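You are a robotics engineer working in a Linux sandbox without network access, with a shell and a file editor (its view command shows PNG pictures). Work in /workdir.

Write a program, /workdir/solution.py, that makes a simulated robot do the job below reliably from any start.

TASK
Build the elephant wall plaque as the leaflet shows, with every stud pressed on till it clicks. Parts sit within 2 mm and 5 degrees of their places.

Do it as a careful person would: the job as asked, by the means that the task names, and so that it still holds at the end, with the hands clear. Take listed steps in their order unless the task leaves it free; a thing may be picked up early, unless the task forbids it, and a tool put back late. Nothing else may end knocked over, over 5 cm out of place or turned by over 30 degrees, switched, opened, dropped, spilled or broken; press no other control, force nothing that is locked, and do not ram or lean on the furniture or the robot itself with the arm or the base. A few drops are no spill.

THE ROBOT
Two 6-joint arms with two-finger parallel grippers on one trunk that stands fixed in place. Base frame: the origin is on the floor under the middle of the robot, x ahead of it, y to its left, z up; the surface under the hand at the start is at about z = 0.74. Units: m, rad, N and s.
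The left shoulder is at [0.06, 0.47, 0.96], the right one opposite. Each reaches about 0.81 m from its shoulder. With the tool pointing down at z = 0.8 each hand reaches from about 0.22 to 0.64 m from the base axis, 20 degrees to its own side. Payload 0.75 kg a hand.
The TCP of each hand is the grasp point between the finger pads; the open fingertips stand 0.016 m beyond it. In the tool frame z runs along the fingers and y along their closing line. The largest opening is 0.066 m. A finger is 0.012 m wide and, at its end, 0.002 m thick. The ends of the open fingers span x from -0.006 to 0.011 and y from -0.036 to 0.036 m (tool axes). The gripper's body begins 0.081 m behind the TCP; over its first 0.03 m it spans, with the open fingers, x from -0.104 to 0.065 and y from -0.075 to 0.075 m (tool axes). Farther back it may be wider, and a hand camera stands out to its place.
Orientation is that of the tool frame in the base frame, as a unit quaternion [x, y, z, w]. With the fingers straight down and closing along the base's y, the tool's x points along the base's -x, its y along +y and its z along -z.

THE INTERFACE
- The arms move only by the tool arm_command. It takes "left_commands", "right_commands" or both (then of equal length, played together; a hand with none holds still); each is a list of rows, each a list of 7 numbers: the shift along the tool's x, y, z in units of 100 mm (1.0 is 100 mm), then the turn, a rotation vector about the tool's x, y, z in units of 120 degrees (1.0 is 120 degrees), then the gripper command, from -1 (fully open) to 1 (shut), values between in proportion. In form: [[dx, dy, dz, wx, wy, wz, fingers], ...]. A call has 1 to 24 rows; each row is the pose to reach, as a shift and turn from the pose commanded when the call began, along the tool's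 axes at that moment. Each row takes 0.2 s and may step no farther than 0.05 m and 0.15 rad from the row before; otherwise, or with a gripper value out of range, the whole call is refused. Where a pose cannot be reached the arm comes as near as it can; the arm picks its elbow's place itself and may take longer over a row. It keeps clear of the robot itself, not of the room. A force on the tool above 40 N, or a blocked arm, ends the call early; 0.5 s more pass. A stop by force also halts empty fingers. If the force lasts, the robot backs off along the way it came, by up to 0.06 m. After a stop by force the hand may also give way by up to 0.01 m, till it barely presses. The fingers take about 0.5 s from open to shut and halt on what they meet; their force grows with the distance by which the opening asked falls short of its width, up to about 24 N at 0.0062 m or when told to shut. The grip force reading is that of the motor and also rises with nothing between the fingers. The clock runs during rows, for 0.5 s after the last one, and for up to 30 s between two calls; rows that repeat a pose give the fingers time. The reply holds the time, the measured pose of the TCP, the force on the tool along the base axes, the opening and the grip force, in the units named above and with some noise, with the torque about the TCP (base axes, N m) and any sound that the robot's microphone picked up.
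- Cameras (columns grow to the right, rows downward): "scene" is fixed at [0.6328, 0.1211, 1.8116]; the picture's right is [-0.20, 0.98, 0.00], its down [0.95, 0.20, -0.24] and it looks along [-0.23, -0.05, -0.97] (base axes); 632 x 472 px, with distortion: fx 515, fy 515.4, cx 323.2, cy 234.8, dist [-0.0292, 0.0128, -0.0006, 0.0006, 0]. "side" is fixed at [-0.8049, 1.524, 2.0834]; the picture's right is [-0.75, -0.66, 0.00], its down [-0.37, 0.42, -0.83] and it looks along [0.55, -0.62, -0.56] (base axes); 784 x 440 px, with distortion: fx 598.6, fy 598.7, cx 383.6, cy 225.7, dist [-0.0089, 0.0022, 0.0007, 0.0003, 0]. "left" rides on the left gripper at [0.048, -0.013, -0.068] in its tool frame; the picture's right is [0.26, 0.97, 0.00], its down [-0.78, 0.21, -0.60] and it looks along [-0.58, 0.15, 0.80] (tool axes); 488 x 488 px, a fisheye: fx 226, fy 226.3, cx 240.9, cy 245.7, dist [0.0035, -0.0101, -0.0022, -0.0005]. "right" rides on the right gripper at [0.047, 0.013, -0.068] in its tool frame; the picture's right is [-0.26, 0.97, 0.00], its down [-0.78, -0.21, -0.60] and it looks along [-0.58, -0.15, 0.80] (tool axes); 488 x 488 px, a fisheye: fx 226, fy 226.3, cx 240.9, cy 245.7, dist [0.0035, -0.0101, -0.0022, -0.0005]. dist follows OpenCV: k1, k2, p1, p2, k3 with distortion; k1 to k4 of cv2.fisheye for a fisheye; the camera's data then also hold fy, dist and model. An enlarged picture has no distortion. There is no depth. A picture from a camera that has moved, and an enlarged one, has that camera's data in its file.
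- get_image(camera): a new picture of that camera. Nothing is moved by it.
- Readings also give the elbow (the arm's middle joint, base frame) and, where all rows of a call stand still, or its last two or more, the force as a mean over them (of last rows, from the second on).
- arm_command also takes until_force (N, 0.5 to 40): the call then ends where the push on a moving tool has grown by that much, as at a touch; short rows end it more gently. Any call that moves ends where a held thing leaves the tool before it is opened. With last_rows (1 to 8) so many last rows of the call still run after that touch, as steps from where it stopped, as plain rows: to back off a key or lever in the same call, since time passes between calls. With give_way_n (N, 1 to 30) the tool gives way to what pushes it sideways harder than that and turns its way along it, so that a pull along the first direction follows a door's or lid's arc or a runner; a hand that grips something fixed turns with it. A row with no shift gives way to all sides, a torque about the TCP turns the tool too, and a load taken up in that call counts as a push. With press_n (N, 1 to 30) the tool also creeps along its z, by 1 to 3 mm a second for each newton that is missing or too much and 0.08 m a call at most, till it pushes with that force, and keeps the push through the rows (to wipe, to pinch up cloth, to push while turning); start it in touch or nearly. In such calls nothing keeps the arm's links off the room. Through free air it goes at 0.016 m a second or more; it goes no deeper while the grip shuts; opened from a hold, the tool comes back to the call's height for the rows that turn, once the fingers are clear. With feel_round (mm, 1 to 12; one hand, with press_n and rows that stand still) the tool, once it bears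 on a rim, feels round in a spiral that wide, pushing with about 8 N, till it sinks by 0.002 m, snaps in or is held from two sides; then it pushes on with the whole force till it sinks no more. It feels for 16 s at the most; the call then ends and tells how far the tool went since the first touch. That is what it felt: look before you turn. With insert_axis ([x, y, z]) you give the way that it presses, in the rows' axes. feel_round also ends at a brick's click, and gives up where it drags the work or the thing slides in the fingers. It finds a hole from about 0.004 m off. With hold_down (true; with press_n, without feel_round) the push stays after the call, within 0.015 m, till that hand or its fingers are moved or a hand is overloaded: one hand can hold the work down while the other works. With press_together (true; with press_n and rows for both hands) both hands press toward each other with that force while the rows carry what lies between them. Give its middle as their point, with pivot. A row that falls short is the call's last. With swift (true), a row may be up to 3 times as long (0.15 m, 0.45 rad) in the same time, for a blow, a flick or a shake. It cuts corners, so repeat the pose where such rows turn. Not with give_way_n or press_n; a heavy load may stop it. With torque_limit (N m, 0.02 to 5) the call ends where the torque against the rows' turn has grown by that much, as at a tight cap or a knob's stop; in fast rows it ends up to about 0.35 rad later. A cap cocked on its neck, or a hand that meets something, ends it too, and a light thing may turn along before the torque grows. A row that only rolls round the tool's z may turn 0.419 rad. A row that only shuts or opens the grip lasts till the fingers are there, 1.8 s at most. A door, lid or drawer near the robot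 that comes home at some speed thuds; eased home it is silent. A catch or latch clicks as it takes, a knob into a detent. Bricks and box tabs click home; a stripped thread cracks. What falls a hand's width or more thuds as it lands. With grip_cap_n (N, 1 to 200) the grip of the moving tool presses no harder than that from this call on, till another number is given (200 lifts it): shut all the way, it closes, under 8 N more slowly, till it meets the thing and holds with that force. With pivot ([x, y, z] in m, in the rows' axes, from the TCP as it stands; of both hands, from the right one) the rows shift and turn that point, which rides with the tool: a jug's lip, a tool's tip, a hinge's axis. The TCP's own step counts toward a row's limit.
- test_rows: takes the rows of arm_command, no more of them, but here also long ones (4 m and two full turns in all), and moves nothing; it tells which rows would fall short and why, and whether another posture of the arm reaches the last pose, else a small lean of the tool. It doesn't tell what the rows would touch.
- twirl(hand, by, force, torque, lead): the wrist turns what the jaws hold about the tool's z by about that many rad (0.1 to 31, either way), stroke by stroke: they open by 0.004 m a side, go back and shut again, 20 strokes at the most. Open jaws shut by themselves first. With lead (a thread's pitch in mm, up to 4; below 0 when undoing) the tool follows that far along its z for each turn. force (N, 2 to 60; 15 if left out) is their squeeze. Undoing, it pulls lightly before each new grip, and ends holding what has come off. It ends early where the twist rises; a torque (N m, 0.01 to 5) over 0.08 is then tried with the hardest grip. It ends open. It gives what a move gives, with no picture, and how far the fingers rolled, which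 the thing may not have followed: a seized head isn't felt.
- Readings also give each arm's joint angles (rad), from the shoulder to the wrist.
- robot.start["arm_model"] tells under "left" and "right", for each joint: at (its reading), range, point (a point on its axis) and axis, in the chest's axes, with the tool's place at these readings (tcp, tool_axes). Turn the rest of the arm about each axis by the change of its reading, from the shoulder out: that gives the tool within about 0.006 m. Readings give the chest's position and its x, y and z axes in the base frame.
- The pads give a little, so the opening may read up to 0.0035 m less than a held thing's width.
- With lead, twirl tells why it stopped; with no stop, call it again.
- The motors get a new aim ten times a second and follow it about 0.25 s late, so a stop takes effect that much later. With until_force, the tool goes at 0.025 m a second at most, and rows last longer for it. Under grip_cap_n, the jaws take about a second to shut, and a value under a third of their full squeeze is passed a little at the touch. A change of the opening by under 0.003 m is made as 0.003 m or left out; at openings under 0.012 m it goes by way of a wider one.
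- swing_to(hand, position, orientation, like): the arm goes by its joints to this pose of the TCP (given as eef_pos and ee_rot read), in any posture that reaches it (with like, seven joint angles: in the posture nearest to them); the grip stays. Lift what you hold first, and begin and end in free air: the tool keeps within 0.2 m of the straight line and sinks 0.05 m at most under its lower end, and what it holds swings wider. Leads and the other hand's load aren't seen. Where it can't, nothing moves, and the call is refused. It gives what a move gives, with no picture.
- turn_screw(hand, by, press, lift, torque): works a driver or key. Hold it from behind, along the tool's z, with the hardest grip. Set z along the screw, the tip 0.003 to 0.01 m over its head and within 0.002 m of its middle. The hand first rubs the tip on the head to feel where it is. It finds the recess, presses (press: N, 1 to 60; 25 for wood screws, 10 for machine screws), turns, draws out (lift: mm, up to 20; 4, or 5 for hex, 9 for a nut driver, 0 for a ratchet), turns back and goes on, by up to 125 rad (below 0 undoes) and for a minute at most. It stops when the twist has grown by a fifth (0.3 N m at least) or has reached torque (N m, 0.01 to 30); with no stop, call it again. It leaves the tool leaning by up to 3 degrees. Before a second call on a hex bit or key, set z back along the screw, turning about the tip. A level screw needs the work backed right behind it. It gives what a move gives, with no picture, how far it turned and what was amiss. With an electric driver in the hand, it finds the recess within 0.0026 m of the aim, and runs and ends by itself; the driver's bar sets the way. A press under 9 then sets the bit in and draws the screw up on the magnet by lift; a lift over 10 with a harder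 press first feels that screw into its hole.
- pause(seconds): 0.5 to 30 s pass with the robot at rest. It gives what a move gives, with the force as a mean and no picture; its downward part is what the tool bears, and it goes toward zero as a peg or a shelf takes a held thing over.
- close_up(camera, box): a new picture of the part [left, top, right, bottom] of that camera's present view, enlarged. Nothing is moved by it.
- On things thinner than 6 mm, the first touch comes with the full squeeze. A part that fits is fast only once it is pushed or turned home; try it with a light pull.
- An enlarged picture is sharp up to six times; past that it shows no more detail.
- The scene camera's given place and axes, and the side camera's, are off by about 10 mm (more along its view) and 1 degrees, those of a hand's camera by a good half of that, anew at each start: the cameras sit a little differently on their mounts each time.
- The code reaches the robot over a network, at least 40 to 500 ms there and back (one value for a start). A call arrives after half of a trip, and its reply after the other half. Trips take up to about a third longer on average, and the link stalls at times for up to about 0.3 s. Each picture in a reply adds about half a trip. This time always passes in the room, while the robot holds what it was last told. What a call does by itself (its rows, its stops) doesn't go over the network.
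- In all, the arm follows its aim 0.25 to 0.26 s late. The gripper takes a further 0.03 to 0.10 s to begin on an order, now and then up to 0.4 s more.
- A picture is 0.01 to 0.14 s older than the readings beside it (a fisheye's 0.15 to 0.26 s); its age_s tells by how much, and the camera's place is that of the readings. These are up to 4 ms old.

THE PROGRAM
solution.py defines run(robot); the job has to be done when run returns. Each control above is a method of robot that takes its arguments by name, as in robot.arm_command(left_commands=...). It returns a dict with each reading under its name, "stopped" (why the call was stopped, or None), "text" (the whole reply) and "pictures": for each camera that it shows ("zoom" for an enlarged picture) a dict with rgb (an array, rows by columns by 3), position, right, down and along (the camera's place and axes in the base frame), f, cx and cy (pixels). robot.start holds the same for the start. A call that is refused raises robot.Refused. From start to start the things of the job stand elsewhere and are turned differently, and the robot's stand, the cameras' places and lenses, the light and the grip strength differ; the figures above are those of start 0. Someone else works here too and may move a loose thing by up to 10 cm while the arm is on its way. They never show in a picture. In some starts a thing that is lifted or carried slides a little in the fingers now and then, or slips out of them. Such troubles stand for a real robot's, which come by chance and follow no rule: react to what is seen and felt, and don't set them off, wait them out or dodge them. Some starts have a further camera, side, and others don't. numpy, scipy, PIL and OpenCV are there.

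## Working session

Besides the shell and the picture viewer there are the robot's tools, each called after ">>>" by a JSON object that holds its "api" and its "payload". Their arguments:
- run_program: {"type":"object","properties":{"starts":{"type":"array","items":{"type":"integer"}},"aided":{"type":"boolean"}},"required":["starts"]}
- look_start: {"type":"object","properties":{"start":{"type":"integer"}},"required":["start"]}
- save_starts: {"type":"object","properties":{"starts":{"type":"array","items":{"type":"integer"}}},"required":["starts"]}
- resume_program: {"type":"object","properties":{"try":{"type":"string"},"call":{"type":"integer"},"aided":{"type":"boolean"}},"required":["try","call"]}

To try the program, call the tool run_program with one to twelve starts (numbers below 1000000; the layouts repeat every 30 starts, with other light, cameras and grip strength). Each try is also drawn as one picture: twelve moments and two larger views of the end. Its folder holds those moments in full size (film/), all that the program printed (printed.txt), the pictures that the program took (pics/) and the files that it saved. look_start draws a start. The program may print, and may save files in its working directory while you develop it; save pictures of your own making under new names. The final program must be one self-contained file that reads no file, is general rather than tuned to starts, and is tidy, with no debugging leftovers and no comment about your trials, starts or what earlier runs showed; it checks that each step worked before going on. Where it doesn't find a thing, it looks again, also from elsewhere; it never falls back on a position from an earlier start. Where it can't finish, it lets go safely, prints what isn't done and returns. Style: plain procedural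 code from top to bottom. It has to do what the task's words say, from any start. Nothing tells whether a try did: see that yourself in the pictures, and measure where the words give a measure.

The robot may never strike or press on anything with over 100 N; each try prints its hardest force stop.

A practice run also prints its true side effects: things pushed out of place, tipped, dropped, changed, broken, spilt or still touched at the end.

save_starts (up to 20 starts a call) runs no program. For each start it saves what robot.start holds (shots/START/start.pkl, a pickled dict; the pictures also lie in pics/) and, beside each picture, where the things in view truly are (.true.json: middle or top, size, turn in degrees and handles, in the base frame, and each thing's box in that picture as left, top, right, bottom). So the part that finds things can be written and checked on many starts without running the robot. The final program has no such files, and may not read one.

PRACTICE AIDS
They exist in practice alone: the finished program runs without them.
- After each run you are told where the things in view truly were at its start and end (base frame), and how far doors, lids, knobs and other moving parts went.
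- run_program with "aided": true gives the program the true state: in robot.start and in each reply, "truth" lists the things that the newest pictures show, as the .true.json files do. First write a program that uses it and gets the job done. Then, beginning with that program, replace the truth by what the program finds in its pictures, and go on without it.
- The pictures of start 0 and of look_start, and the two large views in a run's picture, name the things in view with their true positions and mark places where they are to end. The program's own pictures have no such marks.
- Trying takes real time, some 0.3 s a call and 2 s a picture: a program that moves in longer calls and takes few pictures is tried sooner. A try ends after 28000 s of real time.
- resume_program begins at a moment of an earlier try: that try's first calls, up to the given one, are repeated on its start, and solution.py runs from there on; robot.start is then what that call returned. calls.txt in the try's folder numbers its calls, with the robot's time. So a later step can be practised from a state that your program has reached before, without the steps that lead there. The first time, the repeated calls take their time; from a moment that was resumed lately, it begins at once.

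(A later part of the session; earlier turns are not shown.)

```bash
cd /workdir && cat src/s0_head.py src/s1_models.py
```

```text
"""Builds the elephant wall plaque: ten flat parts go over the pins, then ten studs are pressed on.

Lengths are in mm and poses are 4 x 4 matrices.  Every thing has its own frame on its top face, z up.
The hand cameras measure each thing by its printed marks, and the hand is steered by what they see.
"""
import cv2
import numpy as np
from numpy.lib.stride_tricks import sliding_window_view
from numpy.linalg import inv, norm
from scipy.optimize import least_squares
from scipy.spatial.transform import Rotation


# ---------------------------------------------------------------- small geometry

def pose(rotation=np.eye(3), place=(0, 0, 0)):
    result = np.eye(4)
    result[:3, :3], result[:3, 3] = rotation, place
    return result


def twist(v):
    """The pose of a shift v[:3] and a rotation vector v[3:]."""
    return pose(Rotation.from_rotvec(v[3:6]).as_matrix(), v[:3])


def untwist(T):
    return np.r_[T[:3, 3], Rotation.from_matrix(T[:3, :3]).as_rotvec()]


def flat(x=0, y=0, z=0, yaw=0):
    return twist(np.array([x, y, z, 0, 0, yaw], float))


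def yaw_of(T):
    return np.arctan2(T[1, 0], T[0, 0])


def carry(T, points):
    return np.asarray(points, float) @ T[:3, :3].T + T[:3, 3]


def raised(T, height):
    return flat(z=height) @ T


def lifted(points, z=0.0):
    points = np.asarray(points, float)
    return np.concatenate([points, np.full(points.shape[:-1] + (1,), z)], -1)


def polygon(text):
    return np.array(text.replace(",", " ").split(), float).reshape(-1, 2)


def circle(centre, radius, count=32):
    angles = np.arange(count) * 2 * np.pi / count
    return np.add(centre, radius * np.c_[np.cos(angles), np.sin(angles)])


def box(x0, y0, x1, y1):
    return np.array([[x0, y0], [x1, y0], [x1, y1], [x0, y1]], float)


def depth_in(shape, point):
    """How far a point lies inside a polygon, seen from above."""
    return cv2.pointPolygonTest(shape[:, :2].astype(np.float32), (float(point[0]), float(point[1])), True)


def walk(shape, step, first=0.5):
    """Points evenly spread round a closed polygon, with the normals there."""
    edges = np.roll(shape, -1, 0) - shape
    lengths = norm(edges, axis=1)
    ends = np.cumsum(lengths)
    count = max(4, round(ends[-1] / step))
    at = (np.arange(count) + first) * ends[-1] / count
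    k = np.searchsorted(ends, at)
    along = edges[k] / lengths[k, None]
    return shape[k] + along * (at - ends[k] + lengths[k])[:, None], along[:, ::-1] * [1, -1]


# ---------------------------------------------------------------- the kit

# The dark line that is printed just inside the edge of each part, and the other marks on the top faces.
BODY = polygon("""
    -86.9,17.4 -85.9,19.9 -84.3,21.7 -83,22.4 -79.7,23.6 -74.7,24.2 -64.8,24.4 -58.3,25 -34.5,28.2 -21,29.6
    -18.7,28.7 25.2,28.6 27.5,30 34.5,29.2 41.3,27.8 46.6,26.2 53.1,23.5 59.5,19.4 68.6,14.5 73.4,11.3 76,8.8
    78.2,5.6 80.8,-0.6 87.3,-22.7 87,-28 83.2,-24.3 77.8,-6.5 74.9,2.1 72,6.5 68.9,8.8 67.5,8.2 68.2,4.3
    68.9,-1.5 69,-6.3 67.6,-18.3 64.3,-15.7 61.3,-14 58,-12.9 53.5,-12.8 49,-14.3 45.5,-16.8 43,-20 41.3,-24.6
    33.3,-24.6 31.3,-20.6 28.6,-17.7 25,-15.7 20.1,-14.6 16.4,-15 11.5,-17.1 8.1,-20.3 5.6,-24.9 -8.3,-25.1
    -10.8,-20.4 -13.9,-17.2 -19,-14.9 -23.4,-14.6 -27.3,-15.5 -30.9,-17.4 -33.9,-20.4 -36.4,-25.6 -46,-25.6
    -48.6,-20.5 -52.4,-16.9 -58.5,-14.5 -62.6,-14.7 -65.6,-15.5 -69,-17.5 -72.2,-20.6 -77.6,-17.4 -81.3,-14.3
    -83.7,-10.6 -85.3,-6.9 -86.6,-0.7 -87.4,13.8""")
LEG = polygon("""
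    -10.8,27.7 -9.7,31.1 -7.8,33.6 -5.1,35.7 -1.7,36.8 1.6,36.8 5.1,35.7 7.8,33.6 9.6,31.3 10.8,27.9 10.9,24.3
    9.9,-13 10.9,-36 -13.9,-36 -13.9,-31.2 -10,-24.2 -8.9,-8.3 -10.9,25.7""")
TRUNK = polygon("""
    -40.5,27 -36.5,34.4 -32.6,38.4 -29.5,39.8 -25.2,39.4 -21,37.2 -18.1,34.6 -15.4,31.2 -13.4,27.7 -12.2,23.7
    -11.2,9.6 -9.7,-4.9 -8.8,-8.9 -6.1,-13.5 -3.3,-16.6 0.4,-19 6.2,-14.6 13.5,-7 20.4,3.7 23.4,6.7 27.4,8.3
    30.5,8.5 34.4,7.5 37.4,5.1 39.3,2.6 40.4,-1.7 39.7,-6.5 33.9,-18 30.4,-24 25.8,-29.8 20.7,-33.7 14.7,-36.9
    9.4,-38.9 3.3,-39.9 -3.4,-39.2 -9.5,-36.2 -14.4,-32.2 -18.3,-27.6 -20.9,-23.7 -23.4,-18.5 -25,-12.7
    -25.6,-6.6 -25.8,12.1 -25.2,21.8 -25.8,24.8 -28.5,28.7 -33.3,23.9 -35.4,22.7 -37.6,22.7 -39.8,24.3""")
HOWDAH = polygon("""
    -21.9,-25.4 -21.9,-3.1 -24.4,-1.1 -23.7,2 -21.3,5.6 -18.6,8.6 -15.2,11.8 -9.4,16.2 -3.1,19.2 -3.4,22.5
    -2.4,24.1 0,25.1 2.4,24.1 3.4,22.5 3.1,19.2 9.4,16.2 15.2,11.8 18.6,8.6 21.3,5.6 23.7,2 24.4,-1.1 21.9,-3.1
    21.9,-25.4""")
HOWDAH_DOTS = polygon("""
    -19.2,-3.5 -19.2,-12.3 -19.2,-16.8 -19.2,-21.3 -16.1,-22.6 -11.6,-22.6 -7.2,-22.6 -2.8,-22.6 1.7,-22.6
    6.1,-22.6 10.6,-22.6 15,-22.6 19.3,-22.4 19.3,-18 19.2,-13.5 19.2,-4.6 20.6,-0.6 19.9,2.8 17,6.3 13.8,9.3
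    10.4,12.2 6.7,14.5 2.6,16.4 -1.6,17 -5.6,15.1 -9.4,12.8 -12.9,10.1 -16.2,7.1 -19.2,3.8 -21.5,0.1""")
HEAD = polygon("""
    -28.4,6.6 -27.4,12.3 -26.5,16 -24.6,20.1 -22.8,22.3 -20.9,24 -17.4,26.2 -13.5,27.6 -8.9,28.8 -1.4,29.2
    7,28.1 12.1,26.2 16,24.1 18.9,21.4 22.1,17.2 24.1,13.7 25.8,9.7 27.4,4.7 28.1,0.8 28.5,-4.4 28.2,-9.8
    27.1,-14.7 25.5,-18.3 22.8,-21.1 18.9,-23.5 14.6,-25.3 10.1,-26.7 2.3,-28.6 -3.4,-29.1 -9.3,-28.9
    -13.1,-27.7 -16,-25.9 -18.9,-23.2 -22.4,-18.3 -25.6,-12 -27.4,-5.9 -28.5,1.4""")
TUSK = polygon("""
    -23.6,-15.1 -22.6,-14.6 -11.6,-18.8 -2.4,-19.4 -1,-20.5 -1,-22.5 -2.1,-24.7 -4,-25.9 -7.5,-25.9 -12.2,-24.8
    -14.9,-23.5 -19.6,-19.7""")
CAP = polygon("""
    -23.6,20.8 -15.6,24.8 -5.9,28.1 1.8,28.5 4.6,27.9 6.4,26.4 5.9,25 3,22.8 -0.3,21 -4.9,19.3 -12.3,18.6
    -21.7,19.2""")
CLOTH = polygon("""
    -29.7,-17.3 -27.2,18.7 -26.3,20.1 -24.6,20.9 24.6,20.9 26.3,20.1 27.2,18.7 29.7,-17.3 29.4,-19.2 28.1,-20.6
    26.2,-21 -26.2,-21 -28.1,-20.6 -29.4,-19.2""")
CLOTH_BAND = polygon("-27.4,-18.7 -24.9,18.6 24.9,18.6 27.4,-18.7")
CLOTH_FLOWER = polygon("""
    0,16 -1.9,15.4 -3.8,13.5 -6.2,13 -7.6,11.9 -8.3,10 -7.7,6.9 -8.3,4.4 -7.9,2.6 -6.9,1.3 -3.7,0.3 -2.3,-1.2
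    0,-2.2 2.3,-1.2 3.7,0.3 6.9,1.3 7.9,2.6 8.3,4.4 7.7,6.9 8.3,10 7.6,11.9 6.2,13 3.8,13.5 1.9,15.4""")
EAR = polygon("""
    -18.8,6.3 -18.5,10.6 -18,13.6 -16.6,17.1 -15,19.9 -12.2,23.1 -9.5,25.2 -6.1,26.4 -3.5,26.5 -0.4,26.3
    4.4,25.2 7.3,24.1 9.8,22.7 12.5,20.1 15,16.8 17,12.5 18.4,7.5 18.8,2.6 18.2,-2.6 16.1,-10.3 14.1,-14.8
    11.6,-18.1 8.1,-21.9 3.2,-25.5 0.1,-26.5 -2.6,-26.2 -5.4,-24.5 -8.5,-21.7 -11.9,-17.7 -14,-14.2 -15.5,-11.3
    -16.8,-7.6 -18.3,-1.3""")
EAR_LINE = polygon("""
    -16,6.2 -15.7,10 -15.2,13.1 -13.6,16.8 -12.1,19 -10.1,21.2 -7,23.2 -5.3,23.5 0,23.3 5,21.9 8.3,20.1
    10.6,17.8 12.5,15.4 15.1,9.5 15.7,6.4 16,2.5 15.2,-2.5 14.1,-7.1 11.5,-13.4 9.5,-16.4 6.7,-19.1 3.3,-21.9
    1.4,-23 0,-23.5 -1.8,-23.3 -3.8,-22 -6.3,-19.8 -10.2,-15.4 -13.1,-9.5 -14.3,-6.1 -15.4,-1.3""")
PETAL = polygon("0,6 1.4,6.7 3.6,8.7 5.1,12.7 4.4,14 2.7,15.7 0,17 -2.7,15.7 -4.4,14 -5.1,12.7 -3.6,8.7 -1.4,6.7")

ORANGE, RED, YELLOW, PINK = (175, 87, 45), (145, 50, 43), (185, 147, 30), (165, 69, 93)
WHITE, INK, TEAL, GREEN, WOOD = (195, 195, 195), (45, 28, 22), (45, 110, 105), (42, 97, 58), (135, 110, 78)
BRASS, BLACK = (150, 112, 42), (30, 30, 30)
THICK = 10.0        # of every flat part
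RIM = 0.9           # from the dark line to the edge


def part(colour, line, holes, bore, marks=()):
    """A mark is (colour, polygon, width of its stroke or 0 if it is filled)."""
    marks = list(marks) + [(INK, line, 0.55)] + [(INK, circle(hole, bore), 0) for hole in holes]
    points, outward = walk(line if cv2.contourArea(line.astype(np.float32), True) > 0 else line[::-1], 2.0)
    edge = points + RIM * outward
    return {"colour": colour, "line": line, "holes": np.array(holes), "marks": marks, "step": 1.0, "grain": 0.05,
            "edge": edge, "thick": THICK, "rims": np.array([lifted(edge), lifted(edge, -THICK)]),
            "outward": lifted(outward)}


def overturned(model):
    """A part that lies on its face: only the edges and the holes show in its bare wood."""
    holes, bore = model["holes"] * [-1, 1], circle((0, 0), 1, 16)
    edge, outward = walk(model["edge"][::-1] * [-1, 1], 2.0)
    rims = np.array([lifted(edge), lifted(edge, -THICK)])
    return {"colour": WOOD, "edge": edge, "thick": THICK, "holes": holes, "rims": rims, "outward": lifted(outward),
            "sites": np.vstack(list(rims) + [lifted(hole + 3.3 * bore) for hole in holes]),
            "normals": lifted(np.vstack([outward] * 2 + [bore] * len(holes))), "leans": np.radians([-35])}


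def upright(model):
    """A narrow part that stands on its long edge: from above it is a bar, with bare wood on its +x side."""
    height, length = np.ptp(model["edge"], axis=0) - 3
    edge, outward = walk(box(-THICK, -length, THICK, length) / 2, 2.0)
    rims = np.array([lifted(edge), np.c_[edge, -height * (outward[:, 0] < 0.5)]])
    return {"colour": model["colour"], "edge": edge, "thick": height, "holes": np.zeros((1, 2)), "rims": rims,
            "outward": lifted(outward), "sites": rims[0], "normals": lifted(outward), "leans": [0], "hold": 14,
            "pinches": [((0, along), angle, THICK, 0) for along in range(-21, 22, 7) for angle in (0, np.pi)]}


def stud(colour, radius, thick, bevel, inlay=0):
    """A round stud with a bevelled top, which may bear a disc of another colour."""
    round_ = circle((0, 0), 1, 48)
    rims = np.array([lifted(round_ * r, z) for r, z in ((radius - bevel, 0), (radius, -bevel), (radius, -thick))])
    outward, rings = lifted(round_), list(rims)
    if inlay:
        rings.append(lifted(round_ * inlay))
        rims = np.concatenate([rims, np.tile(rings[-1], (3, 1, 1))], 1)
        outward = np.vstack([outward, -outward])
    return {"colour": colour, "edge": round_ * radius, "thick": thick, "rims": rims, "outward": outward,
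            "sites": np.vstack(rings), "normals": np.tile(lifted(round_), (len(rings), 1)),
            "holes": np.zeros((1, 2)), "radius": radius, "inlay": inlay}


def plaque():
    corners = ((140, 96), (-140, 96), (-140, -96), (140, -96))
    band = np.vstack([circle(corner, 4)[np.arange(8 * k, 8 * k + 9) % 32] for k, corner in enumerate(corners)])
    dots, across = walk(np.roll(band, -9, 0), 7.0227, first=0.931)
    marks = [(RED, band, 3.3), (GREEN, box(-70.2, -91.3, 136, -89.1), 0)]
    for centre in ((118, 74), (-118, -74)):
        shapes = [(TEAL, carry(flat(*centre, 0, k * np.pi / 4), lifted(PETAL))[:, :2]) for k in range(8)]
        for colour, shape in shapes + [(YELLOW, circle(centre, 5))]:
            marks += [(colour, shape, 0), (INK, shape, 0.45)]
    return {"colour": WHITE, "around": WOOD, "line": box(-148, -104, 148, 104), "marks": marks, "step": 3.0,
            "edge": box(-148, -104, 148, 104), "grain": 0.1, "dots": (dots, across[:, ::-1] * [1, -1])}


KIT = {
    "plaque": plaque(),
    "body": part(ORANGE, BODY, [(-74.23, 17.13), (-73.24, -2.83), (-16.32, -0.94), (21.64, -1.01)], 3.3,
                 [(INK, circle((86.4, -28.6), 5.2), 0)]),
    "leg": part(ORANGE, LEG, [(0, 26), (0, -18)], 3.3),
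    "trunk": part(ORANGE, TRUNK, [(-16.38, -12.28), (29.57, -0.36)], 3.3),
    "howdah": part(RED, HOWDAH, [(0, -0.5), (0, -17.5)], 3.25,
                   [(YELLOW, circle(dot, 0.85), 0) for dot in HOWDAH_DOTS]
                   + [(YELLOW, box(-21.6, -10.2, 21.6, -8.65), 0)]),
    "head": part(ORANGE, HEAD, [(-13.45, 9.22), (16.54, 7.22), (17.56, -12.73)], 3.43,
                 [(RED, CAP, 0), (WHITE, TUSK, 0), (INK, TUSK, 0.5),
                  (WHITE, circle((-13.5, 9.2), 8.5), 0), (INK, circle((-13.5, 9.2), 8.5), 0.5)]),
    "cloth": part(YELLOW, CLOTH, [(-19, -7), (19, -7)], 3.37,
                  [(RED, CLOTH_BAND, 2.0), (GREEN, CLOTH_FLOWER, 0), (YELLOW, circle((0, 6.93), 3.8), 0),
                   (RED, circle((0, 6.93), 2.6), 0)]),
    "ear": part(PINK, EAR, [(-5.08, 10.38), (-4.1, -9.6)], 3.5, [(WHITE, EAR_LINE, 0.5)]),
    "yellow stud": stud(YELLOW, 10.0, 10.7, 1.22, 3.45),
    "mirror stud": stud(BRASS, 8.03, 10.7, 1.22, 5.76),
    "black stud": stud(BLACK, 6.5, 10.7, 1.22),
    "pin": stud(WOOD, 2.95, 17, 1.0),
}
OVER, UP = "overturned ", "upright "
KIT.update({OVER + kind: overturned(model) for kind, model in KIT.items() if "marks" in model and "holes" in model})
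KIT[UP + "leg"] = upright(KIT["leg"])

# The plaque's pins: x, y and height.
PINS = {
    "trunk": (-114, 14, 16.6), "eye": (-68, 26, 26.8), "upper neck": (-38, 24, 37), "lower neck": (-37, 4, 29.4),
    "front back": (20, 6, 26.8), "rear back": (58, 6, 26.8), "roof": (39, 64, 16.6), "seat": (39, 47, 9),
    "hip 1": (-24, -22, 9), "hip 2": (14, -22, 9), "hip 3": (56, -22, 9), "hip 4": (92, -20, 9),
    "foot 1": (-30.88, -65.46, 16.6), "foot 2": (12.46, -65.97, 16.6),
    "foot 3": (57.54, -65.97, 16.6), "foot 4": (99.64, -63.33, 16.6),
}
LAYER = 10.1

# The leaflet's steps in their order: the kind of thing, the layers below it and the pins for its holes.
STEPS = (
    [("body", 0, ["upper neck", "lower neck", "front back", "rear back"])]
    + [("leg", 0, [f"hip {k}", f"foot {k}"]) for k in (1, 2, 3, 4)]
    + [("howdah", 0, ["roof", "seat"]), ("trunk", 0, ["trunk", "eye"])]
    + [("cloth", 1, ["front back", "rear back"]), ("head", 1, ["eye", "upper neck", "lower neck"])]
    + [("ear", 2, ["upper neck", "lower neck"])]
    + [("yellow stud", 1, [f"foot {k}"]) for k in (1, 2, 3, 4)]
    + [("mirror stud", 1, ["trunk"]), ("mirror stud", 3, ["upper neck"]), ("mirror stud", 1, ["roof"])]
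    + [("mirror stud", 2, ["front back"]), ("mirror stud", 2, ["rear back"]), ("black stud", 2, ["eye"])]
)


def place_of(kind, layers, pins):
    """The pose on the plaque that puts a thing's holes over these pins."""
    holes, spots = KIT[kind]["holes"] @ [1, 1j], np.array([PINS[pin][:2] for pin in pins]) @ [1, 1j]
    yaw = np.angle(np.vdot(holes - holes.mean(), spots - spots.mean()))
    middle = spots.mean() - holes.mean() * np.exp(1j * yaw)
    return flat(middle.real, middle.imag, layers * LAYER + KIT[kind]["thick"] + 0.5 * ("radius" in KIT[kind]), yaw)
```

```bash
cd /workdir && cat src/s2_vision.py src/s3_kin.py
```

```text
# ---------------------------------------------------------------- measuring in pictures

BLURS = 0.1 * 2 ** (np.arange(14) / 2)      # the blurs (mm) at which a model's profiles are kept
SPACINGS = 0.05 + 0.5 * BLURS               # the spacing of a profile's samples at each blur
HALF = 6                                    # a profile has this many samples to each side
WINDOW = np.hanning(2 * HALF + 5)[2:-2] / np.hanning(2 * HALF + 5)[2:-2].sum()


def project(picture, points):
    """Pixels of points given in the camera's frame."""
    x, y, z = np.moveaxis(points, -1, 0)
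    k = picture.get("dist")
    if picture.get("model") == "fisheye":
        r = np.hypot(x, y) + 1e-9
        t = np.arctan2(r, z)
        scale = t * (1 + k[0] * t ** 2 + k[1] * t ** 4 + k[2] * t ** 6 + k[3] * t ** 8) / r
        scale = np.where(t < 1.3, scale, 1e3)
    else:
        scale = 1 / np.maximum(z, 1e-3)
        if k is not None:
            r2 = np.minimum((x * x + y * y) * scale ** 2, 1.5)
            scale = scale * (1 + k[0] * r2 + k[1] * r2 ** 2)
    pixels = np.stack([x * scale * picture["f"] + picture["cx"],
                       y * scale * picture.get("fy", picture["f"]) + picture["cy"]], -1)
    return np.clip(pixels - 0.25 * (picture.get("model") == "fisheye"), -9999, 9999)


def within(picture, pixels, margin=2):
    height, width = picture["rgb"].shape[:2]
    inside = (pixels > margin).all(-1) & (pixels[..., 0] < width - 1 - margin) & (pixels[..., 1] < height - 1 - margin)
    if picture.get("model") == "fisheye":
        inside &= norm(pixels - [width / 2, height / 2], axis=-1) < 0.485 * width
    return inside


def sample(image, pixels):
    return cv2.remap(image, pixels.astype(np.float32), None, cv2.INTER_CUBIC, borderMode=cv2.BORDER_REPLICATE)


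def blurred(picture, blur):
    if blur not in picture:
        picture[blur] = cv2.GaussianBlur(picture["rgb"].astype(np.float32), (0, 0), blur)
    return picture[blur]


def prepare(model):
    """Paints a model and keeps, for sites along all its marks, the colour profile across the mark."""
    grain, low = model["grain"], model["line"].min(0) - 30
    width, height = np.ceil((np.ptp(model["line"], axis=0) + 60) / grain).astype(int)
    canvas = np.full((height, width, 3), model.get("around", model["colour"]), np.uint8)
    dots, lengthwise = model.get("dots", (np.zeros((0, 2)), np.zeros((0, 2))))
    for colour, shape, stroke in ([(model["colour"], model["line"], 0)] + model["marks"]
                                  + [(YELLOW, circle(dot, 1.0), 0) for dot in dots]):
        corners = [np.round((shape - low) / grain * 16).astype(np.int32)]
        if stroke:
            cv2.polylines(canvas, corners, True, colour, round(stroke / grain) - 1, cv2.LINE_8, 4)
        else:
            cv2.fillPoly(canvas, corners, colour, cv2.LINE_8, 4)
    sites, normals = [], []
    for colour, shape, stroke in model["marks"]:
        points, across = walk(shape, model["step"])
        for side in ((-0.5, 0.5) if stroke > 1 else (0,)):
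            sites.append(points + side * stroke * across)
            normals.append(across)
    sites, first = np.unique(np.vstack(sites), axis=0, return_index=True)
    normals = np.vstack([np.vstack(normals)[first], lengthwise, lengthwise])
    repeating = np.arange(len(normals)) >= len(sites)
    sites = np.vstack([sites, dots - lengthwise, dots + lengthwise])
    profiles, channels = [], []
    for blur, step in zip(BLURS, SPACINGS):
        while blur > 3 * grain:
            canvas, grain = cv2.pyrDown(canvas), 2 * grain
        offsets = np.arange(-HALF, HALF + 1) * step
        image = cv2.GaussianBlur(canvas, (0, 0), 0.95 * blur / grain)
        cuts = sample(image, (sites[:, None] + offsets[:, None] * normals[:, None] - low) / grain).astype(float)
        cuts -= np.einsum("nlc,l->nc", cuts, WINDOW)[:, None]
        channels.append(np.einsum("nlc,l->nc", cuts ** 2, WINDOW).argmax(1))
        profiles.append(cuts[np.arange(len(sites)), :, channels[-1]])
    model.update(sites=lifted(sites), normals=lifted(normals), repeating=repeating,
                 profiles=np.array(profiles), channels=np.array(channels))


def match(model, picture, T, blur, reach):
    """Slides each site's profile along its normal.  T is the model's pose in the camera's frame."""
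    sites, normals = model["sites"], model["normals"]
    pixels, size = pixel_sizes(picture, T, sites, normals)
    level = np.round(2 * np.log2(np.maximum(size, 1e-3) * np.hypot(blur, 1.0) / BLURS[0])).astype(int)
    aliased = model["repeating"] & ((reach > 4) | (level > 6))
    use = np.flatnonzero(within(picture, pixels, 5) & (level < len(BLURS)) & ~aliased)
    level = np.maximum(level[use], 0)
    template = model["profiles"][level, use]
    contrast = np.sqrt(template ** 2 @ WINDOW)
    keep = contrast > 4
    use, level, template, contrast = use[keep], level[keep], template[keep], contrast[keep]
    if len(use) < 8:
        return None
    sites, normals, step = sites[use], normals[use], SPACINGS[level]
    offsets = np.arange(-HALF - reach, HALF + reach + 1) * step[:, None]
    pixels = project(picture, carry(T, sites[:, None] + offsets[..., None] * normals[:, None]))
    cuts = sample(blurred(picture, blur), pixels)[np.arange(len(use)), :, model["channels"][level, use]]
    cuts = sliding_window_view(cuts, 2 * HALF + 1, axis=1)
    spread = np.maximum(cuts ** 2 @ WINDOW - (cuts @ WINDOW) ** 2, 0) + (0.12 * contrast[:, None]) ** 2 + 1
    scores = np.einsum("nkl,nl->nk", cuts, template * WINDOW) / np.sqrt(spread) / contrast[:, None]
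    scores *= within(picture, pixels[:, HALF:-HALF], 4)
    return {"use": use, "scores": scores, "step": step, "size": size[use], "slopes": slopes(T, sites, normals)}


def likeness(picture, colour):
    """How well each pixel has this hue, from 0 (grey, or another hue) to 1.  For black: how dark it is."""
    if colour not in picture:
        rgb = blurred(picture, 0.5) + 1
        if colour == BLACK:
            like = 1.25 - rgb.max(-1) / np.percentile(rgb.max(-1), 70) * 1.25
        else:
            hue = np.divide(colour, sum(colour))
            like = 1 - norm(rgb / rgb.sum(-1, keepdims=True) - hue, axis=-1) / norm(hue - 1 / 3)
        picture[colour] = np.clip(like, 0, 1).astype(np.float32)
    return picture[colour]


def match_outline(model, picture, T, blur, reach):
    """Seeks the edge of a thing's colour: at its top or at its foot, whichever the camera sees outermost."""
    eye, rims, normals = inv(T)[:3, 3], model["rims"], model["outward"]
    seen = (rims - eye) * eye[2] / (eye[2] - rims[..., 2:])
    sites = rims[(seen * normals).sum(-1).argmax(0), np.arange(len(normals))]
    pixels, size = pixel_sizes(picture, T, sites, normals)
    use = np.flatnonzero(within(picture, pixels, 5) & (size < 5))
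    if len(use) < 8:
        return None
    sites, normals, size = sites[use], normals[use], size[use]
    step = np.maximum(size, 0.15) * blur / 2
    offsets = np.arange(-3 - reach, 4 + reach) * step[:, None]
    pixels = project(picture, carry(T, sites[:, None] + offsets[..., None] * normals[:, None]))
    cuts = sample(likeness(picture, model["colour"]), pixels)
    fall = sliding_window_view(cuts, 7, axis=1) @ np.array([2, 3, 2, 0, -2, -3, -2]) / 7
    ground = cuts.min(1, keepdims=True).clip(0, 0.45)
    scores = np.tanh(3.5 * fall / (1 - ground)) * within(picture, pixels[:, 3:-3], 4)
    return {"use": use, "scores": scores, "step": step, "size": size, "slopes": slopes(T, sites, normals)}


def match_rings(model, picture, T, blur, reach):
    """Seeks edges as steps of any colour: for a stud, whose sides mirror what is round it, and for bare wood."""
    sites, normals, eye = model["sites"], model["normals"], inv(T)[:3, 3]
    pixels, size = pixel_sizes(picture, T, sites, normals)
    facing = ((eye - sites) * normals).sum(1) / (eye[2] - sites[:, 2])
    use = np.flatnonzero(within(picture, pixels, 5) & (size < 1) & (facing > np.where(sites[:, 2] < -5, 0.06, -0.7)))
    if len(use) < 8:
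        return None
    sites, normals, step = sites[use], normals[use], size[use] * blur / 2
    offsets = np.arange(-3 - reach, 4 + reach) * step[:, None]
    pixels = project(picture, carry(T, sites[:, None] + offsets[..., None] * normals[:, None]))
    cuts = np.sqrt(np.maximum(sample(blurred(picture, blur), pixels), 0) + 8)
    fall = norm(sliding_window_view(cuts, 7, axis=1) @ np.array([1, 2, 2, 0, -2, -2, -1]) / 5, axis=-1)
    scores = fall / (fall + 0.06) * within(picture, pixels[:, 3:-3], 4)
    return {"use": use, "scores": scores, "step": step, "size": size[use], "slopes": slopes(T, sites, normals)}


def pixel_sizes(picture, T, sites, normals):
    """The sites' pixels, and how many mm along each normal a pixel spans."""
    pixels = project(picture, carry(T, sites))
    across = project(picture, carry(T, sites + 0.1 * normals)) - pixels
    along = project(picture, carry(T, sites + 0.1 * np.cross(normals, (0, 0, 1)))) - pixels
    return pixels, 0.1 * norm(along, axis=1) / (np.abs(across[:, 0] * along[:, 1] - across[:, 1] * along[:, 0]) + 1e-9)


def slopes(T, sites, normals):
    """How far each site seems to move along its normal for a small twist of the model."""
    rays = sites - inv(T)[:3, 3]
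    pull = normals.copy()
    pull[:, 2] = -(normals * rays).sum(1) / rays[:, 2]
    return np.c_[pull, np.cross(sites, pull)]


def peaks(found, nearness):
    """The offset (mm) and the score of each site's best match, near ones preferred."""
    scores = found["scores"]
    reach = scores.shape[1] // 2
    left, middle, right = scores[:, :-2], scores[:, 1:-1], scores[:, 2:]
    merit = np.where((middle >= left) & (middle >= right), middle, -1) - nearness * np.abs(np.arange(1 - reach, reach))
    rows, best = np.arange(len(scores)), merit.argmax(1)
    a, b, c = left[rows, best], middle[rows, best], right[rows, best]
    offset = best + 1 - reach + np.clip(0.5 * (a - c) / np.minimum(a - 2 * b + c, -1e-6), -0.5, 0.5)
    return offset * found["step"], np.where(merit[rows, best] > -1, b, 0)


def refine(model, pictures, T, stages, prior=None, matcher=match):
    """Fits a model's pose to a picture, or to a list of them.  A stage is (blur, reach).

    prior is (pose, the spread of each part of a twist from it).  The result has the pose T, the number
    and share of the sites that agree with it, and its covariance."""
    pictures = pictures if isinstance(pictures, list) else [pictures]
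    fit = {"T": T, "count": 0, "share": 0.0, "cov": np.eye(6) * 1e4}
    for blur, reach in stages:
        found = [matcher(model, picture, inv(picture["pose"]) @ T, blur, reach) for picture in pictures]
        found = [f for f in found if f]
        if not found:
            return dict(fit, count=0, share=0.0)
        offset, score = np.hstack([peaks(f, 0.15 / reach) for f in found])
        unit = np.concatenate([np.maximum(f["size"] * np.hypot(blur, 1), 0.12) for f in found])
        rows, offset = np.vstack([f["slopes"] for f in found]) / unit[:, None], offset / unit
        trust = np.clip((score - 0.55) / 0.35, 0, 1)
        stiff = 1 / np.square(prior[1] if prior else (50, 50, 50, 0.3, 0.3, 0.3))
        home = untwist(inv(T) @ prior[0]) if prior else np.zeros(6)
        change = np.zeros(6)
        for scale in np.geomspace(0.4 * reach, 0.35, 8):
            weight = trust / (1 + ((offset - rows @ change) / scale) ** 2 / 2) ** 2
            normal = rows.T @ (rows * weight[:, None]) + np.diag(stiff)
            change = np.linalg.solve(normal, rows.T @ (weight * offset) + stiff * home)
        T = T @ twist(change)
        good = (np.abs(offset - rows @ change) < 0.8) & (score > 0.7)
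        fit = {"T": T, "count": int(good.sum()), "share": good.mean(), "cov": inv(normal)}
        fit["good"] = np.concatenate([f["use"] for f in found])[good]  #D
    return fit


def most(fits):
    return max(fits, key=lambda fit: fit["count"])


# ---------------------------------------------------------------- the arms' geometry

JOINTS = [0, 1, 3, 4, 5, 6]             # the third of the seven readings is no joint
DOWN = np.diag([-1.0, 1.0, -1.0])       # the tool pointing down, its camera toward the robot
TIP = np.array([1.5, 0, 16])            # midway between the fingers' ends, in the tool frame
WRIST = np.array([0, 0, -200])
STIFFNESS = np.array([43, 265, 227, 10.4, 37, 10.4]) * 1000     # of the joints, in N mm a radian
STRETCH = 592                           # the farthest the wrist goes from the shoulder
BEND = 0.3                              # the least it is bent


def read_chain(start, hand):
    """An arm's joints and tool as the robot tells them."""
    model = start["arm_model"][hand]
    chest = pose(np.array(start["chest axes"]).T, 1000 * np.array(start["chest position"]))
    axes = np.array(model["axis"])[JOINTS] @ chest[:3, :3].T
    tool = pose(Rotation.from_matrix(np.array(model["tool_axes"]).T).as_matrix(), 1000 * np.array(model["tcp"]))
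    return {"at": np.array(model["at"])[JOINTS], "range": np.array(model["range"])[JOINTS],
            "points": carry(chest, 1000 * np.array(model["point"])[JOINTS]),
            "axes": axes / norm(axes, axis=1)[:, None], "tool": chest @ tool}


def read_tool(reply, hand):
    return pose(Rotation.from_quat(reply[hand + "_ee_rot"]).as_matrix(), 1000 * np.array(reply[hand + "_eef_pos"]))


def read_camera(picture):
    axes = np.array([picture["right"], picture["down"], picture["along"]]).T
    return pose(Rotation.from_matrix(axes).as_matrix(), 1000 * np.array(picture["position"]))


def forward(chain, q):
    """The tool's pose at joint angles q, and the 6 x 6 Jacobian of its shift and turn."""
    T, points, axes = np.eye(4), np.zeros((6, 3)), np.zeros((6, 3))
    for k in range(6):
        points[k], axes[k] = carry(T, chain["points"][k]), T[:3, :3] @ chain["axes"][k]
        turn = cv2.Rodrigues(chain["axes"][k] * (q[k] - chain["at"][k]))[0]
        T = T @ pose(turn, chain["points"][k] - turn @ chain["points"][k])
    T = T @ chain["tool"]
    return T, np.vstack([np.cross(axes, T[:3, 3] - points).T, axes.T])


def gap(T, goal):
    """The shift and the turn, both along the base's axes, that lead from T to goal."""
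    return np.r_[goal[:3, 3] - T[:3, 3], Rotation.from_matrix(goal[:3, :3] @ T[:3, :3].T).as_rotvec()]


def solve(chain, goal, q):
    """The joint angles near q that bring the tool to goal."""
    for _ in range(20):
        T, jacobian = forward(chain, q)
        step = np.linalg.solve(jacobian.T @ jacobian + 1e-5 * np.eye(6), jacobian.T @ gap(T, goal))
        q = q + step / max(1, np.abs(step).max() / 0.3)
        if np.abs(step).max() < 1e-5:
            break
    return q


def stretch(chain, T):
    return norm(carry(T, WRIST) - chain["points"][1])


def drawn_in(chain, T, limit=STRETCH):
    """The pose, shifted level toward the shoulder if the wrist would be farther from it than limit."""
    out = carry(T, WRIST) - chain["points"][1]
    share = min(1, np.sqrt(max(limit ** 2 - out[2] ** 2, 1)) / norm(out[:2]))
    return flat(*(share - 1) * out[:2]) @ T


def wrist_bends(chain, poses):
    """For poses of the tool: the forearm's direction, the elbow's axis and how far the wrist bends down about it."""
    out = poses[:, :3, :3] @ WRIST + poses[:, :3, 3] - chain["points"][1]
    bearing = np.arctan2(out[:, 1], out[:, 0])
    slope = np.arctan2(out[:, 2], norm(out[:, :2], axis=1)) - np.arccos(np.minimum(norm(out, axis=1), 600) / 606)
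    forearm = np.c_[np.cos(bearing) * np.cos(slope), np.sin(bearing) * np.cos(slope), np.sin(slope)]
    hinge, along = np.c_[-np.sin(bearing), np.cos(bearing), 0 * bearing], poses[:, :3, 2]
    return forearm, hinge, np.arctan2((np.cross(forearm, along) * hinge).sum(1), (forearm * along).sum(1))


def kept_bent(chain, T):
    """The pose, tipped inward where the wrist would be so straight that it might flip over."""
    _, hinge, bend = wrist_bends(chain, T[None])
    return pose(cv2.Rodrigues(hinge[0] * max(0, BEND - bend[0]))[0] @ T[:3, :3], T[:3, 3])


def upper_arm(out):
    """The shoulder's angle that puts the wrist at out from it, with the elbow up."""
    rise = np.arctan2(out[..., 2], norm(out[..., :2], axis=-1))
    return np.pi / 2 - 0.197 - rise - np.arccos(np.minimum(norm(out, axis=-1), 600) / 606)


def posture(chain, goal):
    """The joint angles for a pose, elbow up and wrist bent down."""
    out = carry(goal, WRIST) - chain["points"][1]
    bearing, sign = np.arctan2(out[1], out[0]), np.sign(chain["axes"][0, 2])
    shoulder, elbow = upper_arm(out), 2 * np.arccos(min(norm(out), 600) / 606) + 0.197
    roll = bearing - np.arctan2(-goal[0, 1], goal[1, 1])
    q = solve(chain, goal, np.array([sign * bearing, shoulder, elbow, 0, np.pi - shoulder - elbow, sign * roll]))
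    return np.r_[q[:5], (q[5] + np.pi) % (2 * np.pi) - np.pi]


def line(chain, q, goal):
    """Joint angles along a straight line to goal.  The tool turns about the vertical, so its load stays level."""
    start, change = forward(chain, q)[0], posture(chain, kept_bent(chain, goal)) - q
    turn = goal[:3, :3] @ start[:3, :3].T
    spin = np.arctan2(turn[1, 0] - turn[0, 1], turn[0, 0] + turn[1, 1])
    spin += 2 * np.pi * np.round((np.sign(chain["axes"][0, 2]) * (change[0] - change[5]) - spin) / (2 * np.pi))
    lean = Rotation.from_matrix(flat(yaw=-spin)[:3, :3] @ turn).as_rotvec()
    shift = goal[:3, 3] - start[:3, 3]
    count = int(max(np.hypot(spin, norm(lean)) / 0.11, norm(shift) / 25)) + 1
    path = []
    for share in np.arange(1, count + 1) / count:
        rotation = flat(yaw=share * spin)[:3, :3] @ cv2.Rodrigues(share * lean)[0] @ start[:3, :3]
        T = kept_bent(chain, pose(rotation, start[:3, 3] + share * shift))
        q = solve(chain, drawn_in(chain, T, STRETCH + 6), q)
        path.append(q)
    return path


def leaning(place, yaw=0, lean=0):
    """The tool at a place, turned by yaw.  A lean above 0 points it outward and lowers the camera's side."""
    return flat(*place, yaw) @ twist(np.array([0, 0, 0, 0, -lean, 0])) @ pose(DOWN)
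```

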